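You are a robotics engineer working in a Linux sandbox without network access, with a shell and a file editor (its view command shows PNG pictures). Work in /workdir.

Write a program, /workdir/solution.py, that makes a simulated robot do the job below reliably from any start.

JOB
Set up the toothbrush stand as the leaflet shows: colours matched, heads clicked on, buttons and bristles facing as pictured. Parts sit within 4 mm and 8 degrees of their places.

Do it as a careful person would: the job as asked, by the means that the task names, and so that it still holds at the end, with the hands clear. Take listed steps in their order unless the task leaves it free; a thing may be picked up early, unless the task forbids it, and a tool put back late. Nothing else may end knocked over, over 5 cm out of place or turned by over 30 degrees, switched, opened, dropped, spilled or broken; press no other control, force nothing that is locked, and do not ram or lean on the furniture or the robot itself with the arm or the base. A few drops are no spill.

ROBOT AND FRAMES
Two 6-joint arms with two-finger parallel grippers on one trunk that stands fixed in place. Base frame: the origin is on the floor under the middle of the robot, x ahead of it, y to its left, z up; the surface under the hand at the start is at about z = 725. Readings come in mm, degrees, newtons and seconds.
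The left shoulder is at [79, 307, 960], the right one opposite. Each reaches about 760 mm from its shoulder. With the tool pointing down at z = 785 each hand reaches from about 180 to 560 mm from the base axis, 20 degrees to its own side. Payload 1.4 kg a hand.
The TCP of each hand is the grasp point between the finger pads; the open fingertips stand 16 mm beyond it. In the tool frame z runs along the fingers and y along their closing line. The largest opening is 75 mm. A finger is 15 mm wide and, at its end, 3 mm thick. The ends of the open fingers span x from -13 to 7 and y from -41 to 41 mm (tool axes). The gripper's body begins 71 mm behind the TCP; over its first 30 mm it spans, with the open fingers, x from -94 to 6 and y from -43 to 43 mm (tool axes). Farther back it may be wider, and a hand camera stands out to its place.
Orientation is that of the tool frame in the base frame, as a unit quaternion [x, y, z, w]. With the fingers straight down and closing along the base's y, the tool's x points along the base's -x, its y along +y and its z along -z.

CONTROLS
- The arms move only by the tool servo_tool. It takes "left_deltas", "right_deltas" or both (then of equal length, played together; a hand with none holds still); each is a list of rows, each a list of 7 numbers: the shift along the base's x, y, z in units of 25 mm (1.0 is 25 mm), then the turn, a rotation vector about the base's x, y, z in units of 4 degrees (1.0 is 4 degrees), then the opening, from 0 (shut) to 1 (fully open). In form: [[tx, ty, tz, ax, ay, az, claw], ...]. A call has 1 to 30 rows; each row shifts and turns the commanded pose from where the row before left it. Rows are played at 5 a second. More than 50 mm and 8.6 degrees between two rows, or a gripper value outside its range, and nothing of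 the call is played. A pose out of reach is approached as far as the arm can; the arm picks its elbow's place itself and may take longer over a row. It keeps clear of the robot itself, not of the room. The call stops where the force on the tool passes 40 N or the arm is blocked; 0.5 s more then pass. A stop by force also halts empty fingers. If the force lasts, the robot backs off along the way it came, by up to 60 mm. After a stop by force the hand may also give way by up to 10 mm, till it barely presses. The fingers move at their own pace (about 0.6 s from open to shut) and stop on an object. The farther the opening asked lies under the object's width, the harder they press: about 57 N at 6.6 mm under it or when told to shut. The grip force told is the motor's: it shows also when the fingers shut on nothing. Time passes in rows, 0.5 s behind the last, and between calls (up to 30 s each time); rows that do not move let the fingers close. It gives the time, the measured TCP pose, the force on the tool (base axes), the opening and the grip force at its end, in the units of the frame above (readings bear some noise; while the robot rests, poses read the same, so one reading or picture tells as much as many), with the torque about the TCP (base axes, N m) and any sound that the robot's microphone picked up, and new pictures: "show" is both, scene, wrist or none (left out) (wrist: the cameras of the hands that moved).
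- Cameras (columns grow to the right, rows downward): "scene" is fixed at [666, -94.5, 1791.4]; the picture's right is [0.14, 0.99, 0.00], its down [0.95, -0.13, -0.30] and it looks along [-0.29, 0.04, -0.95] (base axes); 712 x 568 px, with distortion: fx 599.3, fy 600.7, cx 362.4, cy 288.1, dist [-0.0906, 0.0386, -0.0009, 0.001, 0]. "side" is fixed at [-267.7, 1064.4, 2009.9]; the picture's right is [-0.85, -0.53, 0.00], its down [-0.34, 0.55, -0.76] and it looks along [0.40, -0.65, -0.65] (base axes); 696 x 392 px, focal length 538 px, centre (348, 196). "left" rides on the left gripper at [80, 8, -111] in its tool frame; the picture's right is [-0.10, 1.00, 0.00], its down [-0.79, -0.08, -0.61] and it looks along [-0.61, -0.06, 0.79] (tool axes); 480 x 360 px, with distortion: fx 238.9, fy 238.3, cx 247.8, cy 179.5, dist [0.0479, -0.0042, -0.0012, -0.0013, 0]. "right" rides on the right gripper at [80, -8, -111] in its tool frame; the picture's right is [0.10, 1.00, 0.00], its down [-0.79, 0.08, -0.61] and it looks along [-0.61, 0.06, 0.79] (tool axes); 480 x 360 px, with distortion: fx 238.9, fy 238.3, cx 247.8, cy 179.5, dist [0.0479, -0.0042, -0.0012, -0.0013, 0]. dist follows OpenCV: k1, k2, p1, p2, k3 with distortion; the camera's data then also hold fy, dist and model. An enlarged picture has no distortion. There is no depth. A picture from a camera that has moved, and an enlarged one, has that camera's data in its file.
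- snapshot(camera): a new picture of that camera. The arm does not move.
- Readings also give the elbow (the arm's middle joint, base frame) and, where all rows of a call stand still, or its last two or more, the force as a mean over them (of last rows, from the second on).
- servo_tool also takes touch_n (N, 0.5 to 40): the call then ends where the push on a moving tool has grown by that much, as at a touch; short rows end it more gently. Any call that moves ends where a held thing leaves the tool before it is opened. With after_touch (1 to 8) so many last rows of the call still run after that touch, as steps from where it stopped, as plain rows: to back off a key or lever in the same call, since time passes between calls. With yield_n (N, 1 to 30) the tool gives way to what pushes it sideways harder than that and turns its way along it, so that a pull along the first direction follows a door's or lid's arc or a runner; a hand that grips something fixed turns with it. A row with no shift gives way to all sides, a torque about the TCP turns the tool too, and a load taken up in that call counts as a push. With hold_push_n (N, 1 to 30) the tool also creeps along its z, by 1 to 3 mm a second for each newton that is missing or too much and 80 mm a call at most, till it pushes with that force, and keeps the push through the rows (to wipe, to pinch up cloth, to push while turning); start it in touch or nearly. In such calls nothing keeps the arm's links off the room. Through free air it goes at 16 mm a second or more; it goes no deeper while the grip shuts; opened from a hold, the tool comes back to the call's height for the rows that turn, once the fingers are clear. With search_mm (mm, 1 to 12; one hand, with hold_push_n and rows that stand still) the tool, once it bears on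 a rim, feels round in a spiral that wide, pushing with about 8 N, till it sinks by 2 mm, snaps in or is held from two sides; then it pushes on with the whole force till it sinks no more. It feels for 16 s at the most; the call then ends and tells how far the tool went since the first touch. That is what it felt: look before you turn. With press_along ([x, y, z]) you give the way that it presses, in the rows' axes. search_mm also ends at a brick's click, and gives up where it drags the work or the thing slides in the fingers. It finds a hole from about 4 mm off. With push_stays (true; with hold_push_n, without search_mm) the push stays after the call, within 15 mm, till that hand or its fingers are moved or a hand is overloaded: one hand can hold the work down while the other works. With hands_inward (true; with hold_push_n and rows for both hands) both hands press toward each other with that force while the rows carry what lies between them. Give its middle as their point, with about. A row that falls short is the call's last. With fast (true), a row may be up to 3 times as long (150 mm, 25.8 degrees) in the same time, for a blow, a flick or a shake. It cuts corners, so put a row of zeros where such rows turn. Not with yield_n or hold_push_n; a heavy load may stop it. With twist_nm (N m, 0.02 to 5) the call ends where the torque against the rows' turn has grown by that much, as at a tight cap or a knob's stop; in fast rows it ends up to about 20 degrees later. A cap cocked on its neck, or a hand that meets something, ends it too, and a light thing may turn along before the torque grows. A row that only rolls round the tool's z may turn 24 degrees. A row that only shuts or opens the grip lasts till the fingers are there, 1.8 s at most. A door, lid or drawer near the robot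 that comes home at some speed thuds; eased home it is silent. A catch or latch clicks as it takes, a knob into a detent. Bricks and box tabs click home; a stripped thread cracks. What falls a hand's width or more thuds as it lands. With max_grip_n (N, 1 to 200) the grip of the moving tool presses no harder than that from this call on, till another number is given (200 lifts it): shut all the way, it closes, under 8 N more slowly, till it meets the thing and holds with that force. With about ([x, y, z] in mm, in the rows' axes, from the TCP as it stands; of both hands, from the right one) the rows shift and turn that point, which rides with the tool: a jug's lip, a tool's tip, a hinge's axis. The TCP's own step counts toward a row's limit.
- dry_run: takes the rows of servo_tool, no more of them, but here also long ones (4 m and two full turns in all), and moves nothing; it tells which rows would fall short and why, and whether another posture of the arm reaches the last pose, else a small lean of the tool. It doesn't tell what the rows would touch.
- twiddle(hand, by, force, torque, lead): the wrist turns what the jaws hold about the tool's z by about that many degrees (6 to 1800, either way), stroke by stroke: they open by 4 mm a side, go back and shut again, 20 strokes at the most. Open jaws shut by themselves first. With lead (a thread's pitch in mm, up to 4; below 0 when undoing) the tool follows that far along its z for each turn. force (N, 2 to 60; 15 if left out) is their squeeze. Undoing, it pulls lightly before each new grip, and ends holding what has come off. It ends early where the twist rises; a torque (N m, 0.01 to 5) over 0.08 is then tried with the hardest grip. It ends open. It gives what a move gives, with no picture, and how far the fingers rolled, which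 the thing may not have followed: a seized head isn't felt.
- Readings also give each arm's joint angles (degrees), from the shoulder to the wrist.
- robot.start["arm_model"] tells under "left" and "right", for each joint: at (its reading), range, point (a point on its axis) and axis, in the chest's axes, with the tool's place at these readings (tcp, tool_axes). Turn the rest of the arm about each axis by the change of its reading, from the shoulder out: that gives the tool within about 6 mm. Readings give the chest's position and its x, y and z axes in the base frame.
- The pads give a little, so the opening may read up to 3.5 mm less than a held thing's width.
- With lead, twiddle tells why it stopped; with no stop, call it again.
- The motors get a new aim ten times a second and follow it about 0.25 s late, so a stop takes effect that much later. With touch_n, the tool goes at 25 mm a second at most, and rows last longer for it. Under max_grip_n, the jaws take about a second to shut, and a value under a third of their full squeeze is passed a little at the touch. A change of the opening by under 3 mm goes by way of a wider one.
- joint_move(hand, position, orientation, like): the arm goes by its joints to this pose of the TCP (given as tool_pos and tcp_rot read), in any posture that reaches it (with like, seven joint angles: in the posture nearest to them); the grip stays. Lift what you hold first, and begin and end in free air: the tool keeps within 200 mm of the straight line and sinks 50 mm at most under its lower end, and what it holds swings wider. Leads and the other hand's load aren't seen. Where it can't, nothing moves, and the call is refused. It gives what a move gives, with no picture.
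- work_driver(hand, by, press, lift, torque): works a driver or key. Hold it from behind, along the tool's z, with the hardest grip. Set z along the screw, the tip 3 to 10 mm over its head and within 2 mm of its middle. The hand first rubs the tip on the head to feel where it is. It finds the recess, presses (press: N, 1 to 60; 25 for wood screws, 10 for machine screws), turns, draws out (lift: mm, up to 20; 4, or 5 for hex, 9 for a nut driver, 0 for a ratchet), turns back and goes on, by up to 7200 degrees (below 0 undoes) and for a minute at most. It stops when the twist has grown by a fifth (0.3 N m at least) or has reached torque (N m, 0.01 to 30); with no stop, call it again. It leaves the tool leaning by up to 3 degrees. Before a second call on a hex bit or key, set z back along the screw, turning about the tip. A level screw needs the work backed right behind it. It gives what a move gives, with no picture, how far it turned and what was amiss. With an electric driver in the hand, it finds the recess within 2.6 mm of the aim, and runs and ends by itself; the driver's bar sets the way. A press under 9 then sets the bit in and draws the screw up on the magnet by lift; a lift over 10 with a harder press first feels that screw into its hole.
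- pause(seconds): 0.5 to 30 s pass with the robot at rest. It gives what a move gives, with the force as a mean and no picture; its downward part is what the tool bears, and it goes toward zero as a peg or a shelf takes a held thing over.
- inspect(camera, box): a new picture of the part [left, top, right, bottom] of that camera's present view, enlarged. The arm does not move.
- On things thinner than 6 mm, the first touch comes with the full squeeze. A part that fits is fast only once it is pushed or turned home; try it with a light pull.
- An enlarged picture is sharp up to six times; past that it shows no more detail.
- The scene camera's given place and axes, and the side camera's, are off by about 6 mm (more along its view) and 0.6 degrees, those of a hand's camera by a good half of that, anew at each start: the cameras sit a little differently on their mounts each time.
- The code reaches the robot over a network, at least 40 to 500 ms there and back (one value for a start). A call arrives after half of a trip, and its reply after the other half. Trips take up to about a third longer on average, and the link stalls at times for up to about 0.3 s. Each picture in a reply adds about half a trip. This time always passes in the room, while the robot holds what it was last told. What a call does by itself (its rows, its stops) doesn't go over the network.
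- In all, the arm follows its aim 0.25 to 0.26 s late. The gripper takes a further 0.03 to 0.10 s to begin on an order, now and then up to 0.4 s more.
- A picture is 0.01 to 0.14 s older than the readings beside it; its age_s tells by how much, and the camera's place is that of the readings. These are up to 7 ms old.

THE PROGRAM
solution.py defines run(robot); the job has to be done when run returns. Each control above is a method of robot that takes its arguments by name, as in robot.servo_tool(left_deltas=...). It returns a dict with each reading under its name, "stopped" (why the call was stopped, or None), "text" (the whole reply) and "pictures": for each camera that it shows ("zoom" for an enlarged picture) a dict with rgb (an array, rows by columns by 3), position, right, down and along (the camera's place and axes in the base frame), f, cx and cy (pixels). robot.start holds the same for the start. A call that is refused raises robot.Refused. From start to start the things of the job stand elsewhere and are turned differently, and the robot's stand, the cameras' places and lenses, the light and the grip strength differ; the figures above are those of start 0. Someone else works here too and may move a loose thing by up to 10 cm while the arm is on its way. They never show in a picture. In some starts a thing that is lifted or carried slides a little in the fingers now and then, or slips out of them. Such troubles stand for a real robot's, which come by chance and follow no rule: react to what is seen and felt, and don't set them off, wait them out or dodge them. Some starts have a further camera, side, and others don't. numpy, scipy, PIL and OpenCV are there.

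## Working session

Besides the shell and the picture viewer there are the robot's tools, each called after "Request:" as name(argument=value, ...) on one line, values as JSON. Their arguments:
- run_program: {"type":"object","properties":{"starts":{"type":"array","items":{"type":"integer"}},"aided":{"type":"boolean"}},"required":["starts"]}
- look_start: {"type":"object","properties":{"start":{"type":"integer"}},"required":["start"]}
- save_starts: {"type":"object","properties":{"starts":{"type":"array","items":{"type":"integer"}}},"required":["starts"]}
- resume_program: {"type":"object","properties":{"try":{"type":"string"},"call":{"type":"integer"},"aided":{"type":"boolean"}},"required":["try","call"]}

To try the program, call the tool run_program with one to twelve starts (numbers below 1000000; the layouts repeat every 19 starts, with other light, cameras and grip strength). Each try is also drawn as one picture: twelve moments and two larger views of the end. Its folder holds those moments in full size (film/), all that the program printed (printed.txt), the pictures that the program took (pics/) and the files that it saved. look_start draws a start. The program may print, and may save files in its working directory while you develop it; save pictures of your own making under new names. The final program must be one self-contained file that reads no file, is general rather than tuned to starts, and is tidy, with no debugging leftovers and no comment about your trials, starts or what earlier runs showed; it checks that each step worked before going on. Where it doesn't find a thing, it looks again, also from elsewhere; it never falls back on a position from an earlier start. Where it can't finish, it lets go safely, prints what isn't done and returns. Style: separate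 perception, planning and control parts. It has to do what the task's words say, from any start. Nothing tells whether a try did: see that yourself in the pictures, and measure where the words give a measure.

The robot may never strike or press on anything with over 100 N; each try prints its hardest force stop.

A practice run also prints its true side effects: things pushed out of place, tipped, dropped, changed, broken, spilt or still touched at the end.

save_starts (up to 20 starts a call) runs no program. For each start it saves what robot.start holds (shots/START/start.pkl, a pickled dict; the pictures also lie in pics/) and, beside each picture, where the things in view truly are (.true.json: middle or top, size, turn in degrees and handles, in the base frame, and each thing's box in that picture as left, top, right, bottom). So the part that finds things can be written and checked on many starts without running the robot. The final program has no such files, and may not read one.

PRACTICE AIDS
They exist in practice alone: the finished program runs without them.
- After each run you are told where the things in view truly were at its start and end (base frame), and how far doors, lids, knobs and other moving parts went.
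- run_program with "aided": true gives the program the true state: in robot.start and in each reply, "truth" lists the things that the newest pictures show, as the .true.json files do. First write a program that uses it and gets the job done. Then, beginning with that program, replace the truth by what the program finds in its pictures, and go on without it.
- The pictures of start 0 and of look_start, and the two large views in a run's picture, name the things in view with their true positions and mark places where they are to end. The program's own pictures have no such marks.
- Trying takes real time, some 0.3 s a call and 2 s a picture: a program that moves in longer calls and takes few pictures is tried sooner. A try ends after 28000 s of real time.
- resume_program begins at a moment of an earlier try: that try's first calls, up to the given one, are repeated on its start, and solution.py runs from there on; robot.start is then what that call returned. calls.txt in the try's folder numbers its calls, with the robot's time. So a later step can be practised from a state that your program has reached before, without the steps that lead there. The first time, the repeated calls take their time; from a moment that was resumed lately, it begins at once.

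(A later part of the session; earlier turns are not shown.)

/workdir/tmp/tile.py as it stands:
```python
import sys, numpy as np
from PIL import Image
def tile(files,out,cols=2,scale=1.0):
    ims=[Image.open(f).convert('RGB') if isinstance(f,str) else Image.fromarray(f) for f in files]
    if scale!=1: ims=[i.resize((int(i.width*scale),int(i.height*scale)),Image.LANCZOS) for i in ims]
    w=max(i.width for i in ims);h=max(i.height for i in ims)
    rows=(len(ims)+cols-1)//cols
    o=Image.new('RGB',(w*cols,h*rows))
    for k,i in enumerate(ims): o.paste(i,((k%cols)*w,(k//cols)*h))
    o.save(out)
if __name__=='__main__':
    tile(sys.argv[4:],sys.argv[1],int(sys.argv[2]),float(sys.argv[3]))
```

```bash
cd /workdir; cat src/80_worker.py
```

```text
# =====================================================================
# Control, part 2: the skills. Each checks its result and raises Trouble if
# it did not work.
# =====================================================================

SIDE = {'left': 1, 'right': -1}
# Places of the left hand as (x, y, z, heading, tilt), above everything on the table; the right one mirrors them.
PARKED = (230, 500, 1030, 45, 20)
ROUND_VIEWS = [(330, 150, 1010, -25, 5), (300, 380, 1010, 10, 0), (321, 300, 1020, 0, 20)]
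# For each kind: how exactly (mm) it is brought over its seat, and the push (N) that takes it home.
FITS = {'handle': (1.0, 3), 'dispenser': (1.0, 3), 'beaker': (1.3, 2), 'ring': (0.7, 2), 'head': (0.6, 13)}
PECKS = [(0, 0), (0, 0), (1.8, 0), (-1.8, 0), (0, 1.8), (0, -1.8), (3.4, 0), (-3.4, 0)]


def posture(name, x, y, z, heading, tilt):
    return arm_joints(name, tool_pose((x, SIDE[name] * y, z), SIDE[name] * heading, tilt))[0]


class Worker:
    def __init__(self, robot):
        self.scene = Scene(robot.start)
        self.driver, self.hands, self.belief = Driver(robot, self.scene), self.scene.hands, self.scene.belief
        self.fixed_cameras = [camera for camera in self.scene.cameras if camera not in HANDS]
        self.snapped = set()
        for camera in ('scene', *HANDS):
            self.scene.see(camera, robot.start['pictures'][camera])

    # ----- getting about -----

    def way(self, name, goal):
        hand = self.hands[name]
        if np.isnan(goal).any():
            raise Trouble(f'a pose is out of the {name} arm\'s reach')
        opening = hand.opening if hand.held else max(hand.opening, self.driver.claw[name])
        way = Space(self.scene, name).way(goal, opening)
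        if way is None and not self.parked(OTHER[name]):
            self.park(OTHER[name], ask=False)
            way = Space(self.scene, name).way(goal, opening)
        if way is None:
            raise Trouble(f'no free way for the {name} arm')
        return way

    def parked(self, name):
        return np.abs(self.hands[name].joints - posture(name, *PARKED)).max() < 5

    def park(self, name, ask=True):
        if not self.parked(name):
            goal = posture(name, *PARKED)
            way = self.way(name, goal) if ask else Space(self.scene, name).way(goal, self.hands[name].opening)
            if way is not None:
                self.driver.play({name: way})

    def make_room(self, name, pose):
        """Parks the other arm if it is near this hand's work."""
        other, joints = self.hands[OTHER[name]], self.hands[name].joints_for(pose[None])
        alone = Space(self.scene, name, *self.scene.known())
        if norm(other.pose[:3, 3] - pose[:3, 3]) < 220 or not alone.gaps(np.nan_to_num(joints), OPEN)[0] > FAR - 1:
            self.park(other.name)

    def approach(self, name, goal, watched):
        """Goes to a pose that depends on the watched things, and looks at them once more before it gets there."""
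        hand = self.hands[name]
        for _ in range(3):
            pose, count = goal(), self.scene.count
            self.make_room(name, pose)
            way = self.way(name, hand.joints_for(pose))
            far = np.nonzero(norm(hand.frames_at(way)[-1][:, :3, 3] - pose[:3, 3]) > 70)[0]
            halt = far[-1] + 2 if len(far) else 0
            if halt:
                self.driver.play({name: way[:halt]})
                self.check_hold(name)
            self.driver.look(name)
            self.check_seen(watched, count)
            offset, rotation = gap_between(pose, goal())
            if norm(offset) < 14 and norm(rotation) < 6:
                rest = moved(hand.frames_at(way[halt:])[-1], offset)
                return self.driver.move(name, [*rest[:-1], goal()], 30)
        raise Trouble('the goal keeps moving')

    # ----- looking -----

    def look_around(self):
        """Both hands look over the whole table, and so do the fixed cameras."""
        if self.scene.edges is not None:
            for name in HANDS:
                self.park(name)
        for name, hand in self.hands.items():
            if not hand.held:
                self.driver.claw[name] = SHUT
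        for view in (*ROUND_VIEWS, PARKED):
            self.driver.play({name: [posture(name, *view)] for name in HANDS}, 40)
            for camera in self.fixed_cameras if view is PARKED else HANDS:
                self.driver.look(camera)
        if not self.scene.things['leaflet'].known:
            self.scene.find_table()
            self.scene.find_leaflet()

    def look_at(self, thing, wish):
        """Brings a free hand's camera to a clear view of the thing."""
        points = apply(thing.pose, np.vstack([solid.centre for solid in thing.solids]))
        for name in sorted(HANDS, key=lambda name: norm(ARM_BASE[name] - points[0])):
            joints = None if self.hands[name].held else viewpoint(self.scene, name, points, [thing], (170, 420), wish)
            if joints is not None:
                self.driver.claw[name] = OPEN
                self.driver.play({name: self.way(name, joints)})
                self.driver.look(name)
                self.driver.look_closely(name, thing.span(), search=True)
                return name
        return None

    def second_view(self, name, points, shown):
        """Has the other hand's camera watch the points from across this hand's line of sight."""
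        other, cameras, middle = OTHER[name], self.scene.cameras, points.mean(0)
        first = unit((cameras[name].pose[:3, 3] - middle) * (1, 1, 0))
        second = cameras[other].pose[:3, 3] - middle
        share = self.scene.clear_share(other, cameras[other].pose, points, self.scene.solids(*shown))
        if share < 0.6 or norm(second) > 520 or abs(unit(second) @ first) > 0.7:
            joints = viewpoint(self.scene, other, points, shown, (300, 520),
                               lambda ways: 2 * np.square(ways @ first) + np.square(ways[:, 2]))
            way = None if joints is None else Space(self.scene, other).way(joints, OPEN)
            if way is None:
                return []
            self.driver.claw[other] = OPEN
            self.driver.play({other: way})
        self.driver.look(other)
        return [other]

    def check_seen(self, things, since):
        for thing in things:
            if thing.lost and thing.missed > since:
                raise Trouble(f'the {thing.name} is not where it was')

    def align(self, name, goal, cameras, focus, tolerance, height, tries):
        """Looks closely and corrects until the tool is within the tolerance sideways, and in height."""
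        hand = self.hands[name]
        for attempt in range(tries + 1):
            for camera in cameras:
                self.driver.look_closely(camera, focus())
            offset, rotation = gap_between(hand.pose, goal())
            if norm(offset) > 16 or norm(rotation) > 12:
                raise Trouble('the work has shifted')
            if attempt == tries or (norm(offset[:2]) < tolerance and abs(offset[2]) < height and norm(rotation) < 1.5):
                return
            self.driver.move(name, [goal()], 8)

    # ----- taking -----

    def check_hold(self, name):
        hand = self.hands[name]
        if hand.held and hand.opening < GRIPS[hand.held.kind][0] - 8:
            raise Trouble(f'the {hand.held.name} is no longer in the fingers')

    def grasp(self, thing, name, grasp):
        """Closes the fingers on a thing with the tool at this pose in its frame."""
        hand, (width, opening, *_), count = self.hands[name], GRIPS[thing.kind], self.scene.count
        attitude = yaw_of(thing.pose)

        def goal(back=0.0):
            pose = thing.pose
            if thing.round:
                pose = pose @ turn('z', attitude - yaw_of(pose))
            return pose @ grasp @ shift(z=-back)

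        def focus():
            return thing.span() if thing.kind != 'stand' else apply(goal(), 30 * np.vstack([np.eye(3), -np.eye(3)]))

        self.driver.claw[name] = opening
        self.approach(name, lambda: goal(BACK_OFF), [thing])
        try:
            self.driver.look(name)
            self.align(name, lambda: goal(BACK_OFF), [name], focus, 2.5, 5, 2)
            if thing.lost or thing.seen <= count:
                thing.missed = self.scene.count
                raise Trouble(f'the {thing.name} is not where it was')
            self.driver.move(name, [goal(BACK_OFF / 2), goal()], 9)
            self.align(name, goal, [name], focus, 1.2, 1.3 if thing.kind in ('ring', 'head') else 3, 2)
            self.check_seen([thing], count)
            if not -8 < self.driver.grip(name, SHUT) - width < 3:
                self.belief.loosen(thing, thing.slack())
                raise Trouble(f'the fingers did not close well on the {thing.name}')
        except Trouble:
            self.withdraw(name, opening)
            raise
        self.belief.hang(thing, hand)
        self.belief.loosen(thing, thing.slack() / 16)
        hand.held = thing
        self.snapped.discard(thing)

    def take(self, thing, name, grasp):
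        self.grasp(thing, name, grasp)
        start = self.hands[name].pose
        self.driver.move(name, [moved(start, LIFT * part * UP) for part in (0.3, 0.6, 1)], 6)
        self.check_hold(name)
        self.belief.loosen(thing, thing.slack() / 16)
        self.driver.look_closely(name, thing.span())

    def withdraw(self, name, opening):
        """Opens the fingers and draws them back from between things."""
        hand = self.hands[name]
        self.driver.grip(name, opening)
        postures = hand.joints_for(hand.pose @ shift(z=-np.linspace(0, BACK_OFF, 6)[1:]))
        self.driver.play({name: postures[np.isfinite(strain(postures))]}, 10)

    # ----- setting down -----

    def relax(self, name):
        """Takes all push off the tool."""
        self.driver.play({name: [self.hands[name].joints]}, 8, free=False)

    def release(self, name, base):
        hand = self.hands[name]
        thing, opening = hand.held, GRIPS[hand.held.kind][1]
        self.relax(name)
        self.belief.hang(thing, base)
        self.belief.loosen(thing, spread(1.5, 2.5, 2, 3))
        hand.held = None
        self.withdraw(name, opening)
        if base is None:
            self.scene.settle(thing)
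        thing.missed = self.scene.count
        thing.seen = min(thing.seen, thing.missed - 1)
        self.driver.look(name)
        self.driver.look_closely(name, thing.span())

    def put(self, thing, place):
        name = thing.parent.name
        hand, watched = self.hands[name], [place.base] if place.base else []
        attitude = yaw_of(place.pose @ inverse(thing.local))

        def goal(height, aside=(0, 0, 0)):
            pose = place.pose
            if thing.round:
                pose = pose @ turn('z', attitude - yaw_of(pose @ inverse(thing.local)))
            return moved(pose @ shift(z=height) @ inverse(thing.local), aside)

        self.belief.loosen(thing, thing.slack() / 16)
        self.approach(name, lambda: goal(place.depth + 22), watched)
        self.check_hold(name)
        self.driver.look(name)
        if place.base is None:
            self.align(name, lambda: goal(22), [name], thing.span, 6, 6, 1)
            self.driver.move(name, [goal(10), goal(0)], 4, free=False)
            self.driver.move(name, [goal(0)], 4, force=-2.5 * UP, free=False)
        else:
            try:
                self.insert(thing, place, goal)
            except Trouble:
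                if hand.opening > GRIPS[thing.kind][0] - 8:
                    rise = (goal(place.depth + 12) - hand.pose)[2, 3]
                    self.driver.move(name, [moved(hand.pose, max(rise, 0) * part * UP) for part in (0.3, 0.6, 1)], 6)
                raise
        self.release(name, place.base)

    def insert(self, thing, place, goal):
        """Lowers the held thing into its seat. Where it bears on the rim, it is lifted and tried again beside."""
        name, depth, (tolerance, push) = thing.parent.name, place.depth, FITS[thing.kind]
        hand, count, cameras = self.hands[name], self.scene.count, [name]

        def height():
            return (inverse(place.pose) @ thing.pose)[2, 3]

        def focus():
            seat = apply(place.pose, np.array([(x, y, -12) for x in (-14, 14) for y in (-14, 14)]))
            return np.vstack([thing.span(high=30), seat])

        if thing.kind in ('ring', 'head'):
            points = np.vstack([apply(place.pose, np.outer((-20, -10, 0, 8, 16), UP)), thing.pose[:3, 3]])
            cameras = self.second_view(name, points, [thing, place.base]) + cameras
        forward = unit(np.cross(hand.pose[:3, 1], UP))
        for along, across in PECKS:
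            aside = along * forward + across * np.cross(UP, forward)
            self.driver.move(name, [goal(depth + 7, aside)], 6)
            self.align(name, lambda: goal(depth + 7, aside), cameras, focus, tolerance, 3.5, 4)
            self.check_seen([place.base], count)
            self.driver.move(name, [goal(depth, aside), goal(depth - 10, aside)], 3, free=False)
            if height() > depth - 5.5:
                self.driver.move(name, [goal(depth - 10, aside)], 4, force=-2.5 * UP, free=False)
            self.check_hold(name)
            if height() < depth - 5.5 and self.press_home(thing, lambda: goal(0, aside), height, push):
                return
            self.relax(name)
            self.driver.move(name, [moved(hand.pose, (depth + 7 - height()) * UP)], 5, free=False)
            self.belief.loosen(thing, thing.slack() / 16)
        raise Trouble(f'the {thing.name} does not go into its seat')

    def press_home(self, thing, goal, height, push):
        name = thing.parent.name
        self.driver.move(name, [goal()], 4, free=False)
        for force in (push, 1.5 * push):
            if thing.kind == 'head' and 'snap' in self.driver.heard:
                break
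            self.driver.move(name, [goal()], 4, force=-force * UP, free=False)
            if thing.kind != 'head' and height() < 4:
                return True
        if thing.kind == 'head' and 'snap' in self.driver.heard:
            self.snapped.add(thing)
        return thing in self.snapped

    # ----- sliding the stand -----

    def slide(self, name, grasp, goal):
        """Slides the stand over the table to a table pose."""
        stand, hand = self.scene.things['stand'], self.hands[name]
        self.grasp(stand, name, grasp)
        try:
            for _ in range(2):
                poses = sweep(table_pose(stand.pose), goal, 13)
                self.driver.move(name, poses[1:] @ inverse(poses[0]) @ hand.pose, 12, free=False)
                self.belief.loosen(stand, stand.slack() / 4)
                self.driver.look(name)
                miss = goal - table_pose(stand.pose)
                if norm(miss[:2]) < 12 and abs(wrap(miss[2])) < 5:
                    break
        finally:
            self.release(name, None)

    def recover(self):
        """After trouble: notes what is no longer in the fingers."""
        for name, hand in self.hands.items():
            if hand.held and self.driver.grip(name, SHUT) < GRIPS[hand.held.kind][0] - 8:
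                self.belief.hang(hand.held, None)
                hand.held.known, hand.held = False, None
```

```bash
cd /workdir; cat dev/load.py dev/harness.py dev/tracer.py dev/show.sh
```

```text
import os; os.environ['OMP_NUM_THREADS']=os.environ['OPENBLAS_NUM_THREADS']='1'
import glob,sys,types,os
sys.path.insert(0,'/workdir/tmp')
def source(): return ''.join(open(f).read() for f in sorted(glob.glob('/workdir/src/*.py')))
S=types.ModuleType('S'); sys.modules['S']=S
for f in sorted(glob.glob('/workdir/src/*.py')): exec(compile(open(f).read(),f,'exec'),S.__dict__)
globals().update({k:v for k,v in S.__dict__.items() if not k.startswith('__')})
import pickle,json
from PIL import Image
from tile import tile
np.set_printoptions(precision=2,suppress=True,linewidth=200)
def overlay(view,items,k=2):
    "items: (match,pose)"
    im=cv2.resize(view.rgb.astype('u1'),None,fx=k,fy=k,interpolation=cv2.INTER_CUBIC)
    for m,pose in items:
        if not m.count: continue
        px=view.project(apply(pose,m.outline.points))
        for p,f in zip(px,m.found):
            cv2.circle(im,tuple(int(v) for v in ((p+.5)*k-.5)*16),12,(0,255,255) if f else (255,0,0),-1,cv2.LINE_AA,4)
    return im
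SHOW=dict(wood=(200,160,110),green=(0,200,0),orange=(255,100,0),purple=(160,0,220),yellow=(255,255,0),teal=(0,160,160),blue=(0,0,255),white=(255,255,255),sky=(130,200,255),slate=(80,80,120),black=(20,20,20))
def classes(v): return (sum(v.share[c][...,None]*np.float32(k) for c,k in SHOW.items())+(1-sum(v.share[c] for c in SHOW))[...,None]*np.float32((255,0,130))).astype('u1')
"Development wrapper: records calls, draws overlays, logs."
import sys; sys.path.insert(0,'/workdir/dev')
from load import *
import time,traceback,builtins
class Rec:
    def __init__(s,robot):
        s.r=robot; s.start=robot.start; s.Refused=robot.Refused; s.f=open('calls.pkl','wb'); s.n=0; s.clock=0; s.last=robot.start
        s._keep('start',{},robot.start)
    def _keep(s,name,k,r):
        q=dict(r); q['pictures']={c:dict(p,rgb=cv2.imencode('.png',p['rgb'])[1]) for c,p in (r.get('pictures') or {}).items()}
        pickle.dump((name,k,q),s.f); s.f.flush()
    def __getattr__(s,name):
        def call(**k):
            r=getattr(s.r,name)(**k); s.n+=1; s._keep(name,k,r); s.last=r; s.clock=r.get('clock',s.clock)
            if name=='servo_tool':
                extra=[l for l in r['text'].split('\n') if l.split(':')[0] not in s.start and 'allow' not in l and 'mean force' not in l and not l.startswith(('truth','stops so far'))]
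                if extra or r['stopped']: log('   !!',r['stopped'] or '',extra)
            return r
        return call
class Replay:
    class Refused(Exception): pass
    class End(BaseException): pass
    def __init__(s,folder):
        s.f=open(folder+'/calls.pkl','rb'); s.n=s.clock=0; s.start=s.last=s._next('start')
    def _next(s,name):
        try: n,k,r=pickle.load(s.f)
        except EOFError: raise s.End('end')
        if n!=name: raise s.End(f'deviates at {s.n}: {name} for {n}')
        for p in r['pictures'].values(): p['rgb']=cv2.imdecode(p['rgb'],1)
        return r
    def __getattr__(s,name):
        def call(**k): s.n+=1; s.last=s._next(name); s.clock=s.last.get('clock',s.clock); return s.last
        return call
G=types.SimpleNamespace(robot=None,file=None,matches=[],draw=True,verbose=True)
def log(*a):
    r=G.robot; print(f"[{r.n} {r.clock:.0f}s]",*a,file=G.file,flush=True)
def patch():
    M=S.Match; follow=S.Scene._follow; see=S.Scene.see
    class Spy(M):
        def __init__(m,view,solids,pose,doubt,others):
            M.__init__(m,view,solids,pose,doubt,others); m.pose=pose@from_twist(m.twist); G.matches.append(m)
    S.Match=Spy
    def f(sc,view,thing):
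        G.matches=[]; follow(sc,view,thing)
        ms=[m for m in G.matches if m.count]
        if ms:
            m=max(ms,key=lambda m:m.support); G.items.append((m,m.pose))
            G.notes.append(f"{(thing.label or '')[:2]}{thing.kind[:4]}:{m.count}/{m.support:.2f}/{m.surprise:.0f}"+('w' if m is not ms[0] else '')+('' if thing.seen==sc.count else ' MISS' if thing.missed==sc.count else ' -'))
    S.Scene._follow=f
    def s(sc,name,picture,enlarged=False,**k):
        G.items=[];G.notes=[]; v=see(sc,name,picture,enlarged,**k)
        if v is not None:
            if G.verbose: log('      see',name,'z' if enlarged else '',' '.join(G.notes))
            if G.draw: Image.fromarray(overlay(v,G.items,1.5 if not enlarged else 1)).save(f'ov/{G.robot.n:04d}_{name}.jpg',quality=88)
        return v
    S.Scene.see=s
def begin(robot):
    G.robot=robot if isinstance(robot,Replay) else Rec(robot); G.file=open('log.txt','w'); os.makedirs('ov',exist_ok=True); patch(); return G.robot
def true_of(thing,reply=None):
    key={'stand':'toothbrush stand','holder':'handle holder','rack':'brush head rack','dispenser':'toothpaste dispenser','beaker':'rinsing beaker','handle':'toothbrush handle','ring':'marker ring','head':'brush head'}[thing.kind]
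    T=(reply or G.robot.last).get('truth') or []
    T=T['things'] if isinstance(T,dict) else T
    c=[t for t in T if t['name']==key]
    if not c: return None
    t=min(c,key=lambda t:norm(np.array(t['centre'])-apply(thing.pose,thing.solids[0].centre[None])[0]))
    return {k:t[k] for k in ('centre','yaw','tilt','foot_top_z')}
"Development tracing of the worker."
from harness import *
def wrap_method(cls,name,before=None,after=None):
    f=getattr(cls,name)
    def g(self,*a,**k):
        if before: before(self,*a,**k)
        t=time.process_time()
        try: r=f(self,*a,**k)
        except S.Trouble as e:
            if not getattr(e,'told',0): log('TROUBLE in',name,':',e); e.told=1
            raise
        if after: after(self,r,time.process_time()-t,*a,**k)
        return r
    setattr(cls,name,g)
def describe(g):
    y=g[:3,1]; hd=np.arctan2(y[1],y[0])/DEG-90; z=(turn('z',-hd)@g)[:3,2]; return f"hd{wrap(hd):.0f} t{np.arctan2(z[0],-z[2])/DEG:.0f} at{g[:3,3].round()}"
def rel(sc,a,pose,base):
    P=inverse(pose)@a.pose; C=np.sqrt(np.diag(sc.belief.doubt(a,base)))
    return f"rel {P[:3,3].round(1)} rot {(to_twist(P)[3:]/DEG).round(1)} sd {C[:3].round(1)}"
def install():
    W=S.Worker; S.print=lambda *a:(log(*a),builtins.print(*a))
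    wrap_method(S.Transfer,'taking',after=lambda s,r,t:log(f'PLAN {s.thing.name} {r[0]:.1f} {r[1]}',describe(s.thing.pose@r[2]) if r[1] else '',f'{t:.0f}s'))
    wrap_method(S.Transfer,'setting',after=lambda s,r,t:log(f'  set {r[0]:.1f}',r[1] and (r[1].base and r[1].base.name,describe(r[1].pose@inverse(s.thing.local))),f'{t:.0f}s'))
    wrap_method(S.Slides,'best',after=lambda s,r,t:log(f'SLIDES job {s.jobs[0]:.1f}',s.places[0].round(),[(s.places[b].round(),round(s.jobs[b],1),[x.name for x in g]) for a,b,g in r],f'{t:.0f}s'))
    wrap_method(S.Space,'way',after=lambda s,r,t,*a:log('   way',s.hand.name,None if r is None else len(r),f'{t:.1f}s') if r is None or t>4 else None)
    wrap_method(W,'look_around',after=lambda s,r,t:log('AROUND lost:',[x.name for x in s.scene.things.values() if x.lost]))
    wrap_method(W,'look_at',after=lambda s,r,t,th,w:log('LOOK AT',th.name,r,'lost' if th.lost else '','' if th.faced else 'unfaced'))
    wrap_method(W,'second_view',after=lambda s,r,t,*a:log('   second view',r,[describe(s.hands[n].pose) for n in r]))
    wrap_method(W,'grasp',after=lambda s,r,t,th,n,g:log('  gripped',th.name,'w',s.hands[n].opening,'in hand',(inverse(g)@inverse(th.local))[:3,3].round(1) if not th.round else ''))
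    wrap_method(W,'take',after=lambda s,r,t,th,n,g:log('  lifted',describe(inverse(th.local)),'plan',describe(g),true_of(th)))
    def put_before(s,th,pl): G.put=(th,pl)
    def put_after(s,r,t,th,pl): log('  PUT',th.name,rel(s.scene,th,pl.pose,pl.base),'LOST' if th.lost else '',true_of(th)); G.put=None
    G.put=None; wrap_method(W,'put',put_before,put_after)
    def moved_(d,r,t,name,poses,pace,**k):
        if pace>8 or not G.put or d.scene.hands[name].held is None: return
        th,pl=G.put; log('    move',rel(d.scene,th,pl.pose,pl.base),'push',-k.get('force',np.zeros(3))[2],'F',d.reply[name+'_force'],d.heard)
    wrap_method(S.Driver,'move',after=moved_)
    def aligned(s,r,t,name,goal,*a):
        o,q=gap_between(s.hands[name].pose,goal()); log('    aligned',o.round(1),q.round(1),rel(s.scene,G.put[0],G.put[1].pose,G.put[1].base) if G.put else '')
    wrap_method(W,'align',after=aligned)
    wrap_method(W,'slide',before=lambda s,n,g,goal:log('SLIDE',n,describe(g),goal.round()),after=lambda s,r,t,n,g,goal:log('  slid to',S.table_pose(s.scene.things['stand'].pose).round(),true_of(s.scene.things['stand'])))
    for n in ('approach','insert','way','recover'): wrap_method(W,n)
def run(robot):
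    robot=begin(robot); install(); t=time.process_time()
    try: S.run(robot)
    except Exception: log(traceback.format_exc()); print(traceback.format_exc())
    log('END cpu',round(time.process_time()-t))
if __name__=='__main__':
    os.makedirs('/workdir/tmp/replay',exist_ok=True); os.chdir('/workdir/tmp/replay')
    try: run(Replay('/workdir/runs/'+sys.argv[1]))
    except Replay.End as e: print(e)
#!/bin/bash
# show.sh run from to : compact log between call numbers
awk -v a=$2 -v b=$3 '{n=substr($1,2)+0} n>=a && n<=b' /workdir/runs/$1/log.txt | grep -v "stops so far" | sed -e "s/{'centre': /{/; s/'foot_top_z': //; s/'yaw': /y/; s/'tilt': /t/; s/  */ /g; s/np.float64//g"
```

View /workdir/start0/pics/000_scene.png

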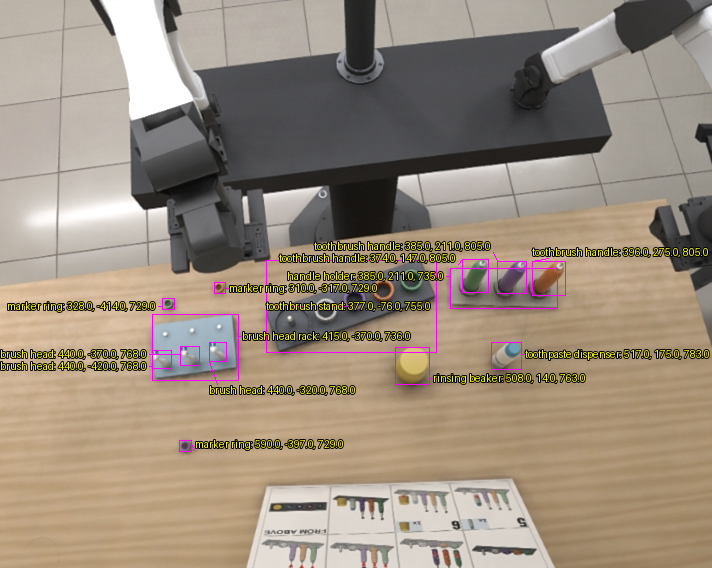

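```bash
cd /workdir; ls runs/013_start30 | head -20; ls runs/013_start30/film; dev/show.sh 013_start30 0 2000 | grep -v " see " | cut -c1-210 | head -150
```

```text
calls.pkl
calls.txt
film
film.png
log.txt
ov
pics
printed.txt
solution.py
00_0s.png
01_128s.png
02_316s.png
03_678s.png
04_793s.png
05_890s.png
06_988s.png
07_1038s.png
08_1100s.png
09_1164s.png
10_1261s.png
11_1420s.png
[12 16s] AROUND lost: []
[12 16s] SLIDES job 44.9 [534. 83. 7.] [(array([481., 58., 10.]), (14.4), [])] 6s
[12 16s] SLIDE left hd-40 t10 at[-8. 0. 40.] [481. 58. 10.]
[18 55s] aligned [ 1.3 -0.7 2. ] [-0.4 -0.3 -0. ] 
[20 59s] aligned [-1. -0.4 -2.6] [ 0.1 0.5 -0. ] 
[21 60s] gripped stand w 36.5 in hand [-0.9 0.6 -2. ]
[30 73s] slid to [495. 64. 12.] {[490.0, 61.0, 755.0], y12.0, t0, [725.0, 785.0]}
[31 73s] PLAN green handle 0.4 left hd-69 t10 at[391. 230. 840.] 1s
[36 84s] aligned [-0.8 -0.4 -1. ] [ 0.3 -0.3 0.1] 
[40 90s] aligned [0.7 0.5 0.5] [-0.2 0.2 -0.3] 
[41 91s] gripped green handle w 23.3 in hand [-0.2 -0. 0.7]
[43 93s] lifted hd11 t10 at[ 0. 0. 109.] plan hd10 t10 at[ 0. 0. 109.] {[385.0, 228.0, 830.0], y-79.0, t0, [756.0, 904.0]}
[43 93s] set 0.2 ('stand', 'hd23 t10 at[380. 39. 845.]') 0s
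[48 107s] move rel [ 0.2 0.6 29.8] rot [ 0.2 0.1 -0.2] sd [0.9 0.8 0.8] push -0.0 F [1.0, -0.5, -0.6] 
[49 107s] aligned [ 0.9 0.1 -1.1] [-0.3 -0. 0. ] rel [-0.9 0.6 31.1] rot [ 0.3 -0. -0. ] sd [0.4 0.2 0.6]
[50 110s] move rel [ 0.7 0.5 12.8] rot [ 0.2 -0.1 -0. ] sd [0.9 0.8 0.7] push -0.0 F [-0.4, -0.3, 0.0] 
[51 111s] move rel [1. 0.3 1.3] rot [ 0.2 -0.1 -0. ] sd [1. 0.9 0.8] push -0.0 F [-0.7, 0.2, 0.1] 
[52 113s] move rel [0.8 0.5 0.8] rot [0.2 0.2 0.1] sd [1. 0.9 0.8] push 3.0 F [-0.8, -0.4, 3.4] 
[57 117s] PUT green handle rel [0.2 1.1 2.2] rot [-0.3 -0.4 0.3] sd [0.7 0.3 0.9] {[375.0, 38.0, 811.0], y14.0, t0, [737.0, 885.0]}
[58 117s] PLAN orange handle 0.5 left hd-61 t10 at[366. 356. 840.] 1s
[63 132s] aligned [0.5 0.9 0.1] [ 0.4 -0.3 -0.9] 
[65 136s] aligned [ 0.6 0.7 -0. ] [-0.3 0.2 -0.5] 
[66 138s] gripped orange handle w 22.8 in hand [ 0.2 -0.7 1. ]
[68 139s] lifted hd21 t10 at[ -0. 0. 108.] plan hd20 t10 at[ 0. 0. 109.] {[359.0, 354.0, 829.0], y-79.0, t0, [755.0, 903.0]}
[68 139s] set 0.2 ('stand', 'hd33 t10 at[434. 50. 845.]') 0s
[68 139s] way left 49 9.1s
[74 165s] move rel [-0.8 2.1 25.9] rot [0.4 0.2 0.1] sd [0.9 0.9 0.7] push -0.0 F [0.2, -0.5, -1.3] 
[76 166s] move rel [-0.1 0.7 28.8] rot [0.1 0.1 0.3] sd [0.8 0.7 0.6] push -0.0 F [-0.6, -0.2, -1.6] 
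[78 168s] move rel [ 0.7 -0.4 29.2] rot [-0.1 -0. -0.2] sd [0.7 0.7 0.5] push -0.0 F [-0.6, 0.9, -1.0] 
[79 168s] aligned [0. 0.3 0.5] [0. 0. 0.3] rel [-0. -0.4 29.5] rot [-0. -0. -0.3] sd [0.3 0.2 0.5]
[80 170s] move rel [ 0.7 -0.5 17.4] rot [-0.4 -0.1 -0.2] sd [0.8 0.8 0.6] push -0.0 F [0.6, -0.3, -1.3] 
[81 172s] move rel [ 0.2 -0.2 4.8] rot [-0.3 0. -0.3] sd [0.9 0.9 0.7] push -0.0 F [0.3, 0.4, -1.2] 
[82 173s] move rel [-0.4 0.5 1.1] rot [-0.1 0. -0.1] sd [0.9 0.9 0.8] push 3.0 F [0.6, -0.7, 3.0] 
[87 178s] PUT orange handle rel [-0.9 0.6 1.8] rot [-0.3 0.2 -0.6] sd [0.6 0.3 0.9] {[428.0, 49.0, 811.0], y11.0, t0, [737.0, 885.0]}
[88 178s] PLAN purple handle 0.4 left hd-70 t10 at[378. 294. 840.] 1s
[93 192s] aligned [1. 0.1 1.5] [ 0.1 -0.3 -0.1] 
[95 195s] aligned [ 0.4 -0. -1.5] [ 0.2 0.2 -0.4] 
[96 197s] gripped purple handle w 23.2 in hand [ 0.5 0.2 -0.6]
[98 199s] lifted hd11 t10 at[ -1. 0. 110.] plan hd10 t10 at[ 0. 0. 109.] {[371.0, 291.0, 829.0], y-79.0, t0, [755.0, 903.0]}
[98 199s] set 0.2 ('stand', 'hd23 t10 at[487. 62. 846.]') 0s
[104 214s] move rel [-0.4 0.3 28.6] rot [-0. 0.1 -0. ] sd [0.9 0.9 0.8] push -0.0 F [1.2, 0.6, 0.0] 
[106 216s] move rel [ 0.7 0.2 31. ] rot [-0.2 0.1 0.3] sd [0.8 0.8 0.6] push -0.0 F [-0.2, 0.8, -2.0] 
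[107 216s] aligned [-0.2 -0.2 -1.7] [ 0.2 -0. -0.4] rel [ 0.1 -0.1 31.7] rot [-0.2 0. 0.4] sd [0.3 0.2 0.5]
[108 219s] move rel [-0.6 0.3 10.6] rot [0.1 0.3 0.4] sd [0.9 0.9 0.7] push -0.0 F [0.4, -0.4, -1.0] 
[109 220s] move rel [-0.7 -0.5 1.5] rot [-0.1 0.2 0.3] sd [1. 1. 0.8] push -0.0 F [0.8, -0.7, 1.6] 
[110 222s] move rel [-0.6 -0.3 0.9] rot [ 0. 0.2 -0.1] sd [1. 1. 0.8] push 3.0 F [-0.5, -0.7, 4.0] 
[115 226s] PUT purple handle rel [-1.1 0.1 2.3] rot [-0.5 0. -6. ] sd [0.8 0.3 0.9] {[482.0, 60.0, 811.0], y4.0, t0, [737.0, 885.0]}
[116 226s] PLAN green ring 1.3 right hd11 t20 at[ 392. -230. 743.] 1s
[121 238s] aligned [1.5 1.6 0.5] [ 0.1 -0.3 0.1] 
[123 242s] TROUBLE in grasp : the green ring is not where it was
[123 242s] Trying again: the green ring is not where it was.
[127 248s] LOOK AT green ring right 
[127 248s] PLAN green ring 1.2 right hd20 t20 at[ 432. -197. 744.] 1s
[133 259s] aligned [ 0.6 -0.7 -0.1] [ 0. 0.1 -0.1] 
[135 262s] aligned [-1.1 0.1 1.1] [ 0.1 -0.1 -0.1] 
[136 263s] gripped green ring w 16.7 in hand 
[138 265s] lifted hd21 t20 at[ 0. 0. 17.] plan hd20 t20 at[-1. -1. 19.] {[427.0, -197.0, 755.0], y28.0, t0, [751.0, 759.0]}
[138 265s] set 0.3 ('green handle', 'hd44 t20 at[380. 40. 877.]') 0s
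[147 294s] second view ['left'] ['hd-56 t54 at[272. 175. 919.]']
[148 296s] move rel [-0.7 -0.1 31.4] rot [-0. 0. 0.3] sd [1.1 1.1 0.9] push -0.0 F [0.2, 0.6, 0.3] 
[151 299s] move rel [-1.7 -1.1 30.7] rot [-0.2 0.3 -0.1] sd [0.5 1. 0.3] push -0.0 F [1.0, -0.3, -1.3] 
[154 301s] move rel [ 0.6 0.1 35.2] rot [-0. -0.1 -0.2] sd [0.5 0.9 0.3] push -0.0 F [0.1, 0.0, -0.4] 
[157 304s] move rel [-0.6 -0.5 32.4] rot [ 0. 0.2 -0. ] sd [0.5 0.9 0.3] push -0.0 F [0.1, 0.7, 0.0] 
[159 304s] aligned [0.3 0.4 1. ] [ 0. -0.2 0.1] rel [-0.5 -0.2 32. ] rot [0.1 0.2 0.1] sd [0.2 0.2 0.2]
[160 307s] move rel [ 0.1 0. 15.5] rot [ 0. -0.1 0.1] sd [0.6 1. 0.5] push -0.0 F [-0.6, 1.0, 0.0] 
[161 309s] move rel [0.7 0.1 0.9] rot [ 0.1 -0.2 0.1] sd [0.7 1.1 0.6] push -0.0 F [0.4, 0.3, -0.7] 
[162 310s] move rel [ 0.9 0.5 -0.3] rot [ 0.1 -0.1 0.1] sd [0.8 1.1 0.7] push 2.0 F [-0.2, -0.4, 2.7] 
[167 314s] PUT green ring rel [ 0.1 0.3 -0.2] rot [-0.3 -0.1 -0. ] sd [0.9 0.5 1. ] {[375.0, 38.0, 863.0], y51.0, t0, [859.0, 867.0]}
[168 314s] PLAN orange ring 1.9 right hd-11 t40 at[ 663. -396. 742.] 0s
[173 325s] aligned [-1. -1.4 -0.3] [-0.3 0.2 -0. ] 
[177 329s] aligned [-0.3 -1. 0.6] [ 0.1 0.1 -0.4] 
[178 330s] gripped orange ring w 17.3 in hand 
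[180 332s] lifted hd-9 t43 at[-7. 1. 17.] plan hd-10 t40 at[-6. 1. 18.] {[660.0, -398.0, 751.0], y6.0, t1, [747.0, 755.0]}
[180 332s] set 0.3 ('orange handle', 'hd42 t43 at[428. 46. 876.]') 0s
[189 360s] second view ['left'] ['hd-48 t34 at[294. 157. 852.]']
[190 362s] move rel [-0.1 0.1 34.2] rot [-0. -0.2 0.2] sd [1.5 1.2 0.6] push -0.0 F [-0.2, -1.1, 0.3] 
[193 364s] move rel [-0.1 -0.1 31.9] rot [-0. 0.1 -0.9] sd [0.4 1.1 0.3] push -0.0 F [1.3, 0.0, 0.4] 
[195 364s] aligned [-0.1 0.2 1.6] [-0. -0. 0.1] rel [-0.1 -0.2 31.4] rot [ 0.1 -0. -0.7] sd [0.2 0.2 0.2]
[196 368s] move rel [ 0.6 -0.1 16.3] rot [-0.1 -0.2 -0.8] sd [0.5 1.1 0.5] push -0.0 F [-0.1, -0.5, 0.1] 
[197 369s] move rel [ 0.8 -0.2 0.9] rot [-0.1 -0.2 -0.8] sd [0.7 1.2 0.6] push -0.0 F [0.3, -0.4, 0.3] 
[198 371s] move rel [1.3 0.3 0.3] rot [-0.1 -0.4 -0.7] sd [0.7 1.2 0.6] push 2.0 F [-1.0, 0.1, 3.0] 
[203 376s] PUT orange ring rel [ 0. -0.2 -0.3] rot [-0.1 0.3 -2.9] sd [1.4 0.2 0.6] {[429.0, 49.0, 863.0], y57.0, t0, [859.0, 867.0]}
[204 376s] PLAN purple ring 1.4 right hd1 t30 at[ 577. -345. 743.] 0s
[209 385s] aligned [-0.3 -0.9 0.1] [-0. 0. 0.] 
[211 387s] aligned [0. 0.5 1.2] [-0.1 0. 0.1] 
[212 389s] gripped purple ring w 17.2 in hand 
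[214 391s] lifted hd-0 t30 at[-3. 0. 17.] plan hd0 t30 at[-4. 0. 18.] {[576.0, -346.0, 755.0], y54.0, t0, [751.0, 760.0]}
[214 391s] set 0.3 ('purple handle', 'hd33 t30 at[485. 60. 877.]') 0s
[220 403s] second view ['left'] ['hd-39 t47 at[351. 160. 876.]']
[221 406s] move rel [ 1.5 0.1 36.6] rot [ 0. -0.4 -0.2] sd [0.6 1.3 0.5] push -0.0 F [0.2, 0.3, 0.5] 
[224 408s] move rel [-0.9 -0.3 29.8] rot [ 0.1 0.1 -0.4] sd [0.5 1.2 0.4] push -0.0 F [-2.2, -1.3, -0.5] 
[226 408s] aligned [0.6 0.1 3.1] [-0.2 -0.3 -0.1] rel [-0.6 0.4 29.9] rot [ 0.3 0.2 -0.6] sd [0.2 0.2 0.2]
[227 410s] move rel [ 0.5 -0.4 18.9] rot [ 0.1 -0.2 -0.7] sd [0.5 1.2 0.4] push -0.0 F [0.3, 0.7, 1.2] 
[228 412s] move rel [2.8 0.2 8.4] rot [ 0.1 -1.1 -0.8] sd [0.6 1.3 0.6] push -0.0 F [0.1, 0.2, 0.4] 
[229 414s] move rel [2.7 0.1 7.8] rot [ 0.1 -0.6 -0.6] sd [0.7 1.3 0.6] push 2.0 F [-0.6, -0.7, 2.7] 
[230 415s] move rel [2.6 0.2 7.6] rot [ 0. -0.7 -0.6] sd [0.7 1.3 0.6] push 3.0 F [-1.5, 0.2, 3.3] 
[232 418s] move rel [ 3.2 -2.7 30.8] rot [-0.4 -0.2 -0.8] sd [0.8 1.4 0.8] push -0.0 F [2.1, 1.3, 0.6] 
[233 419s] move rel [-0. -2.7 30.4] rot [-0.3 0.4 -0.8] sd [1.3 1.4 1.4] push -0.0 F [2.0, 1.7, 1.0] 
[236 421s] move rel [-0.2 0.1 29.7] rot [ 0. 0.5 -0.7] sd [0.4 1.1 0.3] push -0.0 F [0.5, 0.6, -0.4] 
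[239 423s] move rel [-0.3 1.7 31.5] rot [ 0.1 0.3 -0.6] sd [0.3 1.1 0.3] push -0.0 F [0.6, 0.5, -0.7] 
[241 423s] aligned [ 0.1 -0. 1.5] [ 0.1 -0.3 -0.1] rel [-0.2 0.2 31.5] rot [ 0.1 0.3 -0.7] sd [0.2 0.2 0.1]
[242 426s] move rel [ 0.9 2.5 23.8] rot [ 0.1 -0.8 -0.7] sd [0.5 1.2 0.4] push -0.0 F [-0.2, 0.6, -0.1] 
[243 428s] move rel [-5.6 1.5 13.9] rot [-0.2 0.9 -0.7] sd [0.6 1.2 0.6] push 2.5 F [-0.8, -0.6, -0.6] 
[244 429s] move rel [0.4 1.3 6.6] rot [ 0.1 -0.7 -0.8] sd [0.8 1.3 0.7] push -0.0 F [0.0, 0.0, -0.5] 
[245 430s] move rel [-4.4 1.2 0.8] rot [-0. 0.4 -0.7] sd [0.8 1.3 0.8] push 2.0 F [-0.3, -0.5, 0.6] 
[250 435s] PUT purple ring rel [-3. -0. 1.8] rot [ 0.3 -0.2 -0.2] sd [1. 0.2 0.8] {[482.0, 60.0, 863.0], y84.0, t0, [859.0, 867.0]}
[251 435s] PLAN purple ring 0.7 left hd3 t20 at[483. 59. 880.] 1s
[258 458s] aligned [ 1.2 1.6 -1.3] [-0.2 0.7 0.3] 
[260 462s] aligned [-0.9 0.6 -1. ] [0.2 0.2 0.1] 
[261 463s] gripped purple ring w 17.0 in hand 
[263 465s] lifted hd-27 t20 at[ 1. -0. 19.] plan hd-30 t20 at[-1. 1. 19.] {[482.0, 59.0, 888.0], y82.0, t0, [884.0, 892.0]}
[263 465s] set 0.3 ('purple handle', 'hd-24 t20 at[488. 61. 878.]') 0s
[269 480s] second view ['right'] ['hd62 t36 at[374. -74. 861.]']
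[270 483s] move rel [-1. 1. 29.8] rot [0. 0.3 0.1] sd [0.8 1. 0.6] push -0.0 F [-0.6, -0.1, -0.2] 
[273 485s] move rel [-0.3 0.2 32. ] rot [-0. 0.2 0.4] sd [0.6 0.9 0.3] push -0.0 F [-1.6, 1.0, 0.2] 
[275 485s] aligned [-0.1 -0.6 0.8] [ 0. -0.3 0. ] rel [ 0.1 0.6 32.2] rot [-0. 0.3 0.6] sd [0.2 0.2 0.2]
[276 488s] move rel [ 0.4 -0.3 17.4] rot [-0. -0.1 0.4] sd [0.7 0.9 0.5] push -0.0 F [-0.6, 1.0, 0.4] 
[277 490s] move rel [ 0.5 -0.4 2.2] rot [-0. -0.1 0.4] sd [0.8 1. 0.6] push -0.0 F [-0.4, 0.0, -0.4] 
[278 491s] move rel [ 0.2 -0.2 -0.9] rot [0.2 0.1 0.6] sd [0.9 1. 0.7] push 2.0 F [0.6, 0.1, 1.9] 
[283 495s] PUT purple ring rel [ 0.2 0.2 -0.8] rot [0.4 0.4 1.2] sd [1. 0.6 1.1] {[482.0, 60.0, 863.0], y54.0, t0, [859.0, 867.0]}
[284 495s] PLAN first head 0.9 right hd7 t20 at[ 548. -152. 758.] 0s
[289 510s] TROUBLE in align : the work has shifted
[291 514s] Trying again: the work has shifted.
[292 514s] PLAN first head 0.8 right hd-0 t20 at[ 548. -152. 758.] 0s
[296 520s] aligned [-0.6 -0. -0.4] [-0.1 0.2 -0.2] 
[300 525s] aligned [-0.5 -0.4 -0.1] [-0. 0.2 -0.3] 
[301 526s] gripped first head w 12.3 in hand [-0.4 0. 0.1]
[303 529s] lifted hd80 t20 at[-0. -1. 24.] plan hd80 t20 at[-0. -1. 24.] {[540.0, -153.0, 793.0], y-80.0, t0, [758.0, 829.0]}
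[303 529s] set 0.4 ('green handle', 'hd93 t20 at[380. 38. 892.]') 0s
[311 561s] !! ["left hand out of reach, approached as far as the arm can: row 18 (row 18: the arm would meet the robot's body; short by 5.0 mm and 1.0 degrees)"]
[312 561s] second view ['left'] ['hd-19 t37 at[199. 105. 851.]']
[313 564s] move rel [-0.9 -0.1 24.1] rot [-0.2 0.1 0.2] sd [1. 2. 2.] push -0.0 F [1.0, 0.6, 0.7] 
[315 564s] aligned [0.2 0.5 1.2] [ 0.3 -0.2 -0.1] rel [-0.4 -0.6 23.8] rot [-0.3 0.2 0.1] sd [0.7 1.8 2. ]
[316 568s] move rel [ 1.7 1.1 11.5] rot [ 0.2 -0.8 0.1] sd [1. 2. 2.] push -0.0 F [0.5, -0.2, 1.8] 
[317 569s] move rel [1.9 1.4 5.4] rot [ 0.5 -1. 0. ] sd [1. 2. 2.] push -0.0 F [0.2, -0.5, 2.9] 
[318 572s] !! ['heard: snap']
[318 572s] move rel [ 0.7 -0.9 -2.6] rot [-0.4 -0.2 -0.1] sd [1.1 2.1 2.1] push 13.0 F [-0.1, -1.2, 12.4] heard: snap
[323 578s] PUT first head rel [-0. -0.8 0.1] rot [ 0.6 -0.2 0.1] sd [0.2 0.7 0.8] {[375.0, 35.0, 903.0], y15.0, t0, [867.0, 938.0]}
[324 578s] PLAN second head 1.1 right hd11 t30 at[ 554. -202. 757.] 0s
[324 578s] way right 42 4.2s
[330 597s] aligned [0.2 0.6 1.1] [-0. 0.2 -0.1] 
[332 600s] aligned [0.8 0.4 0.6] [ 0. -0.1 -0.1] 
[333 601s] gripped second head w 12.6 in hand [-0.2 -0.5 1.2]
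[335 604s] lifted hd90 t30 at[ 0. -2. 23.] plan hd90 t30 at[-0. -3. 24.] {[549.0, -202.0, 793.0], y-83.0, t1, [758.0, 829.0]}
[335 604s] set 0.7 ('orange handle', 'hd100 t30 at[434. 48. 891.]') 0s
[336 609s] !! stopped in row 19 (right hand): the held thing left the tool; the commanded pose is now the measured one ['stopped in row 19 (right hand): the held thing left the tool; the commanded pose is now t
[336 609s] TROUBLE in approach : stopped in row 19 (right hand): the held thing left the tool; the commanded pose is now the measured one
[336 609s] Trying again: stopped in row 19 (right hand): the held thing left the tool; the commanded pose is now the measured one.
[354 644s] AROUND lost: ['second head']
[366 661s] AROUND lost: ['second head']
```

```bash
cd /workdir; dev/show.sh 013_start36 208 232 | cut -c1-230; ls runs/013_start36/ov | sed -n '95,125p' | tr '\n' ' '
```

```text
[211 400s] see right disp:115/0.95/3 orhand:32/1.00/1 grhand:26/1.00/0 puhand:25/1.00/0 fihead:68/0.34/7w - stan:19/0.95/0 - grring:30/0.90/0 puring:29/0.90/1 orring:28/0.96/0
[213 404s] see right stan:145/0.92/3 disp:129/0.97/2 grhand:83/1.00/2 orhand:81/1.00/0 puhand:77/1.00/1 fihead:74/0.55/2w - orring:25/0.92/0 puring:24/0.96/0 grring:25/0.92/0
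[216 413s] see left disp:136/0.95/7 stan:89/0.98/9w grhand:67/1.00/1 beak:51/0.98/2 rack:19/1.00/0 - hold:31/1.00/1 grring:12/0.75/1 - fihead:2/0.00/0 -
[216 413s] second view ['left'] ['hd-103 t32 at[435. 179. 852.]']
[217 416s] move rel [-1.3 0. 25.8] rot [-0. 0.1 0. ] sd [1.6 2. 2. ] push -0.0 F [1.1, 0.9, -0.3] 
[218 416s] see left z grhand:19/0.74/0 - fihead:10/0.10/0 - orhand:13/1.00/1w - grring:32/0.66/3w - beak:12/1.00/3 - puhand:12/0.75/1w - orring:22/0.82/2w - puring:13/1.00/1w -
[219 416s] see right z disp:332/0.97/4 grhand:96/0.16/30w - orhand:8/0.25/3 - fihead:66/0.67/0w grring:53/0.19/1 - orring:27/0.11/0 MISS
[220 419s] move rel [-0.2 -0.2 25.1] rot [-0.3 0.2 0.1] sd [1.2 1.4 1.1] push -0.0 F [0.4, 0.7, 0.2] 
[221 419s] see left z grhand:24/0.54/0 - fihead:12/0.33/2 - grring:34/0.59/2w - orhand:14/0.86/0 - beak:12/1.00/2 - puhand:11/0.82/1w - orring:23/0.83/2w - puring:15/1.00/1w -
[222 419s] see right z disp:332/0.97/2 grhand:95/0.20/29w - orhand:101/0.39/59w - fihead:77/0.70/0 grring:53/0.17/0w - orring:25/0.12/0 -
[223 423s] move rel [ 1.8 0.7 25. ] rot [ 0.2 -0.1 -0. ] sd [1.2 1.3 1. ] push -0.0 F [0.1, 0.4, 1.0] 
[224 423s] see left z grhand:26/0.50/0 - fihead:10/0.50/1 - grring:33/0.67/2w - orhand:13/1.00/1w - beak:12/1.00/1 - puhand:11/0.55/0 - orring:23/0.78/2w - puring:15/1.00/1w -
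[225 423s] see right z disp:333/0.96/0 grhand:96/0.16/22w - orhand:100/0.29/48w - fihead:77/0.71/0 grring:52/0.15/1 - orring:26/0.12/0 -
[226 426s] move rel [ 0.9 0.3 25.4] rot [ 0.1 -0.1 -0. ] sd [1.2 1.1 0.9] push -0.0 F [-1.4, -0.8, -1.1] 
[227 426s] see left z grhand:24/0.54/0 - fihead:8/0.50/1 - grring:33/0.67/2w - orhand:13/1.00/1w - beak:12/1.00/1 - puhand:11/0.64/0 - orring:24/0.79/2w - puring:15/1.00/1w -
[228 426s] see right z disp:332/0.98/2 grhand:94/0.10/16w - orhand:99/0.25/39w - fihead:77/0.70/0 grring:51/0.16/1 - orring:28/0.11/0 MISS
[229 429s] move rel [-0.1 0.1 26.3] rot [ 0.1 0.1 -0.1] sd [1.2 1.1 0.8] push -0.0 F [0.1, 0.9, -0.3] 
[230 429s] see left z grhand:24/0.50/0 - fihead:9/0.44/3 - orhand:14/0.93/0 - grring:34/0.68/2w - beak:13/1.00/0 - puhand:8/0.12/0 - orring:24/0.75/2w - puring:14/0.79/1w -
[231 429s] see right z disp:332/0.97/3 grhand:88/0.15/14w - orhand:99/0.22/37w - fihead:78/0.71/0 grring:54/0.17/0w - orring:32/0.09/0w MISS
[231 429s] aligned [-0.5 1. -1. ] [-0. 0.1 0.2] rel [ 0.9 0.7 26. ] rot [ 0.1 0. -0.2] sd [1. 0.9 0.8]
[232 434s] move rel [-0.6 -1. 6.9] rot [-0. -0.1 0.2] sd [1.3 1.1 0.9] push -0.0 F [-0.7, -0.1, 0.2] 
0196_right.jpg 0197_right.jpg 0199_right.jpg 0201_right.jpg 0203_right.jpg 0206_right.jpg 0211_right.jpg 0213_right.jpg 0216_left.jpg 0218_left.jpg 0219_right.jpg 0221_left.jpg 0222_right.jpg 0224_left.jpg 0225_right.jpg 0227_left.jpg 0228_right.jpg 0230_left.jpg 0231_right.jpg 0239_left.jpg 0240_right.jpg 0242_left.jpg 0243_right.jpg 0245_left.jpg 0246_right.jpg 0248_left.jpg 0249_right.jpg 0252_right.jpg 0255_right.jpg 0257_right.jpg 0260_left.jpg 
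```

```bash
cd /workdir; python3 tmp/tile.py tmp/a.png 2 1 runs/013_start36/ov/{0213_right,0216_left,0218_left,0219_right}.jpg; python3 -c "
from PIL import Image; print(Image.open('/workdir/tmp/a.png').size)"
```

```text
(1440, 1080)
```

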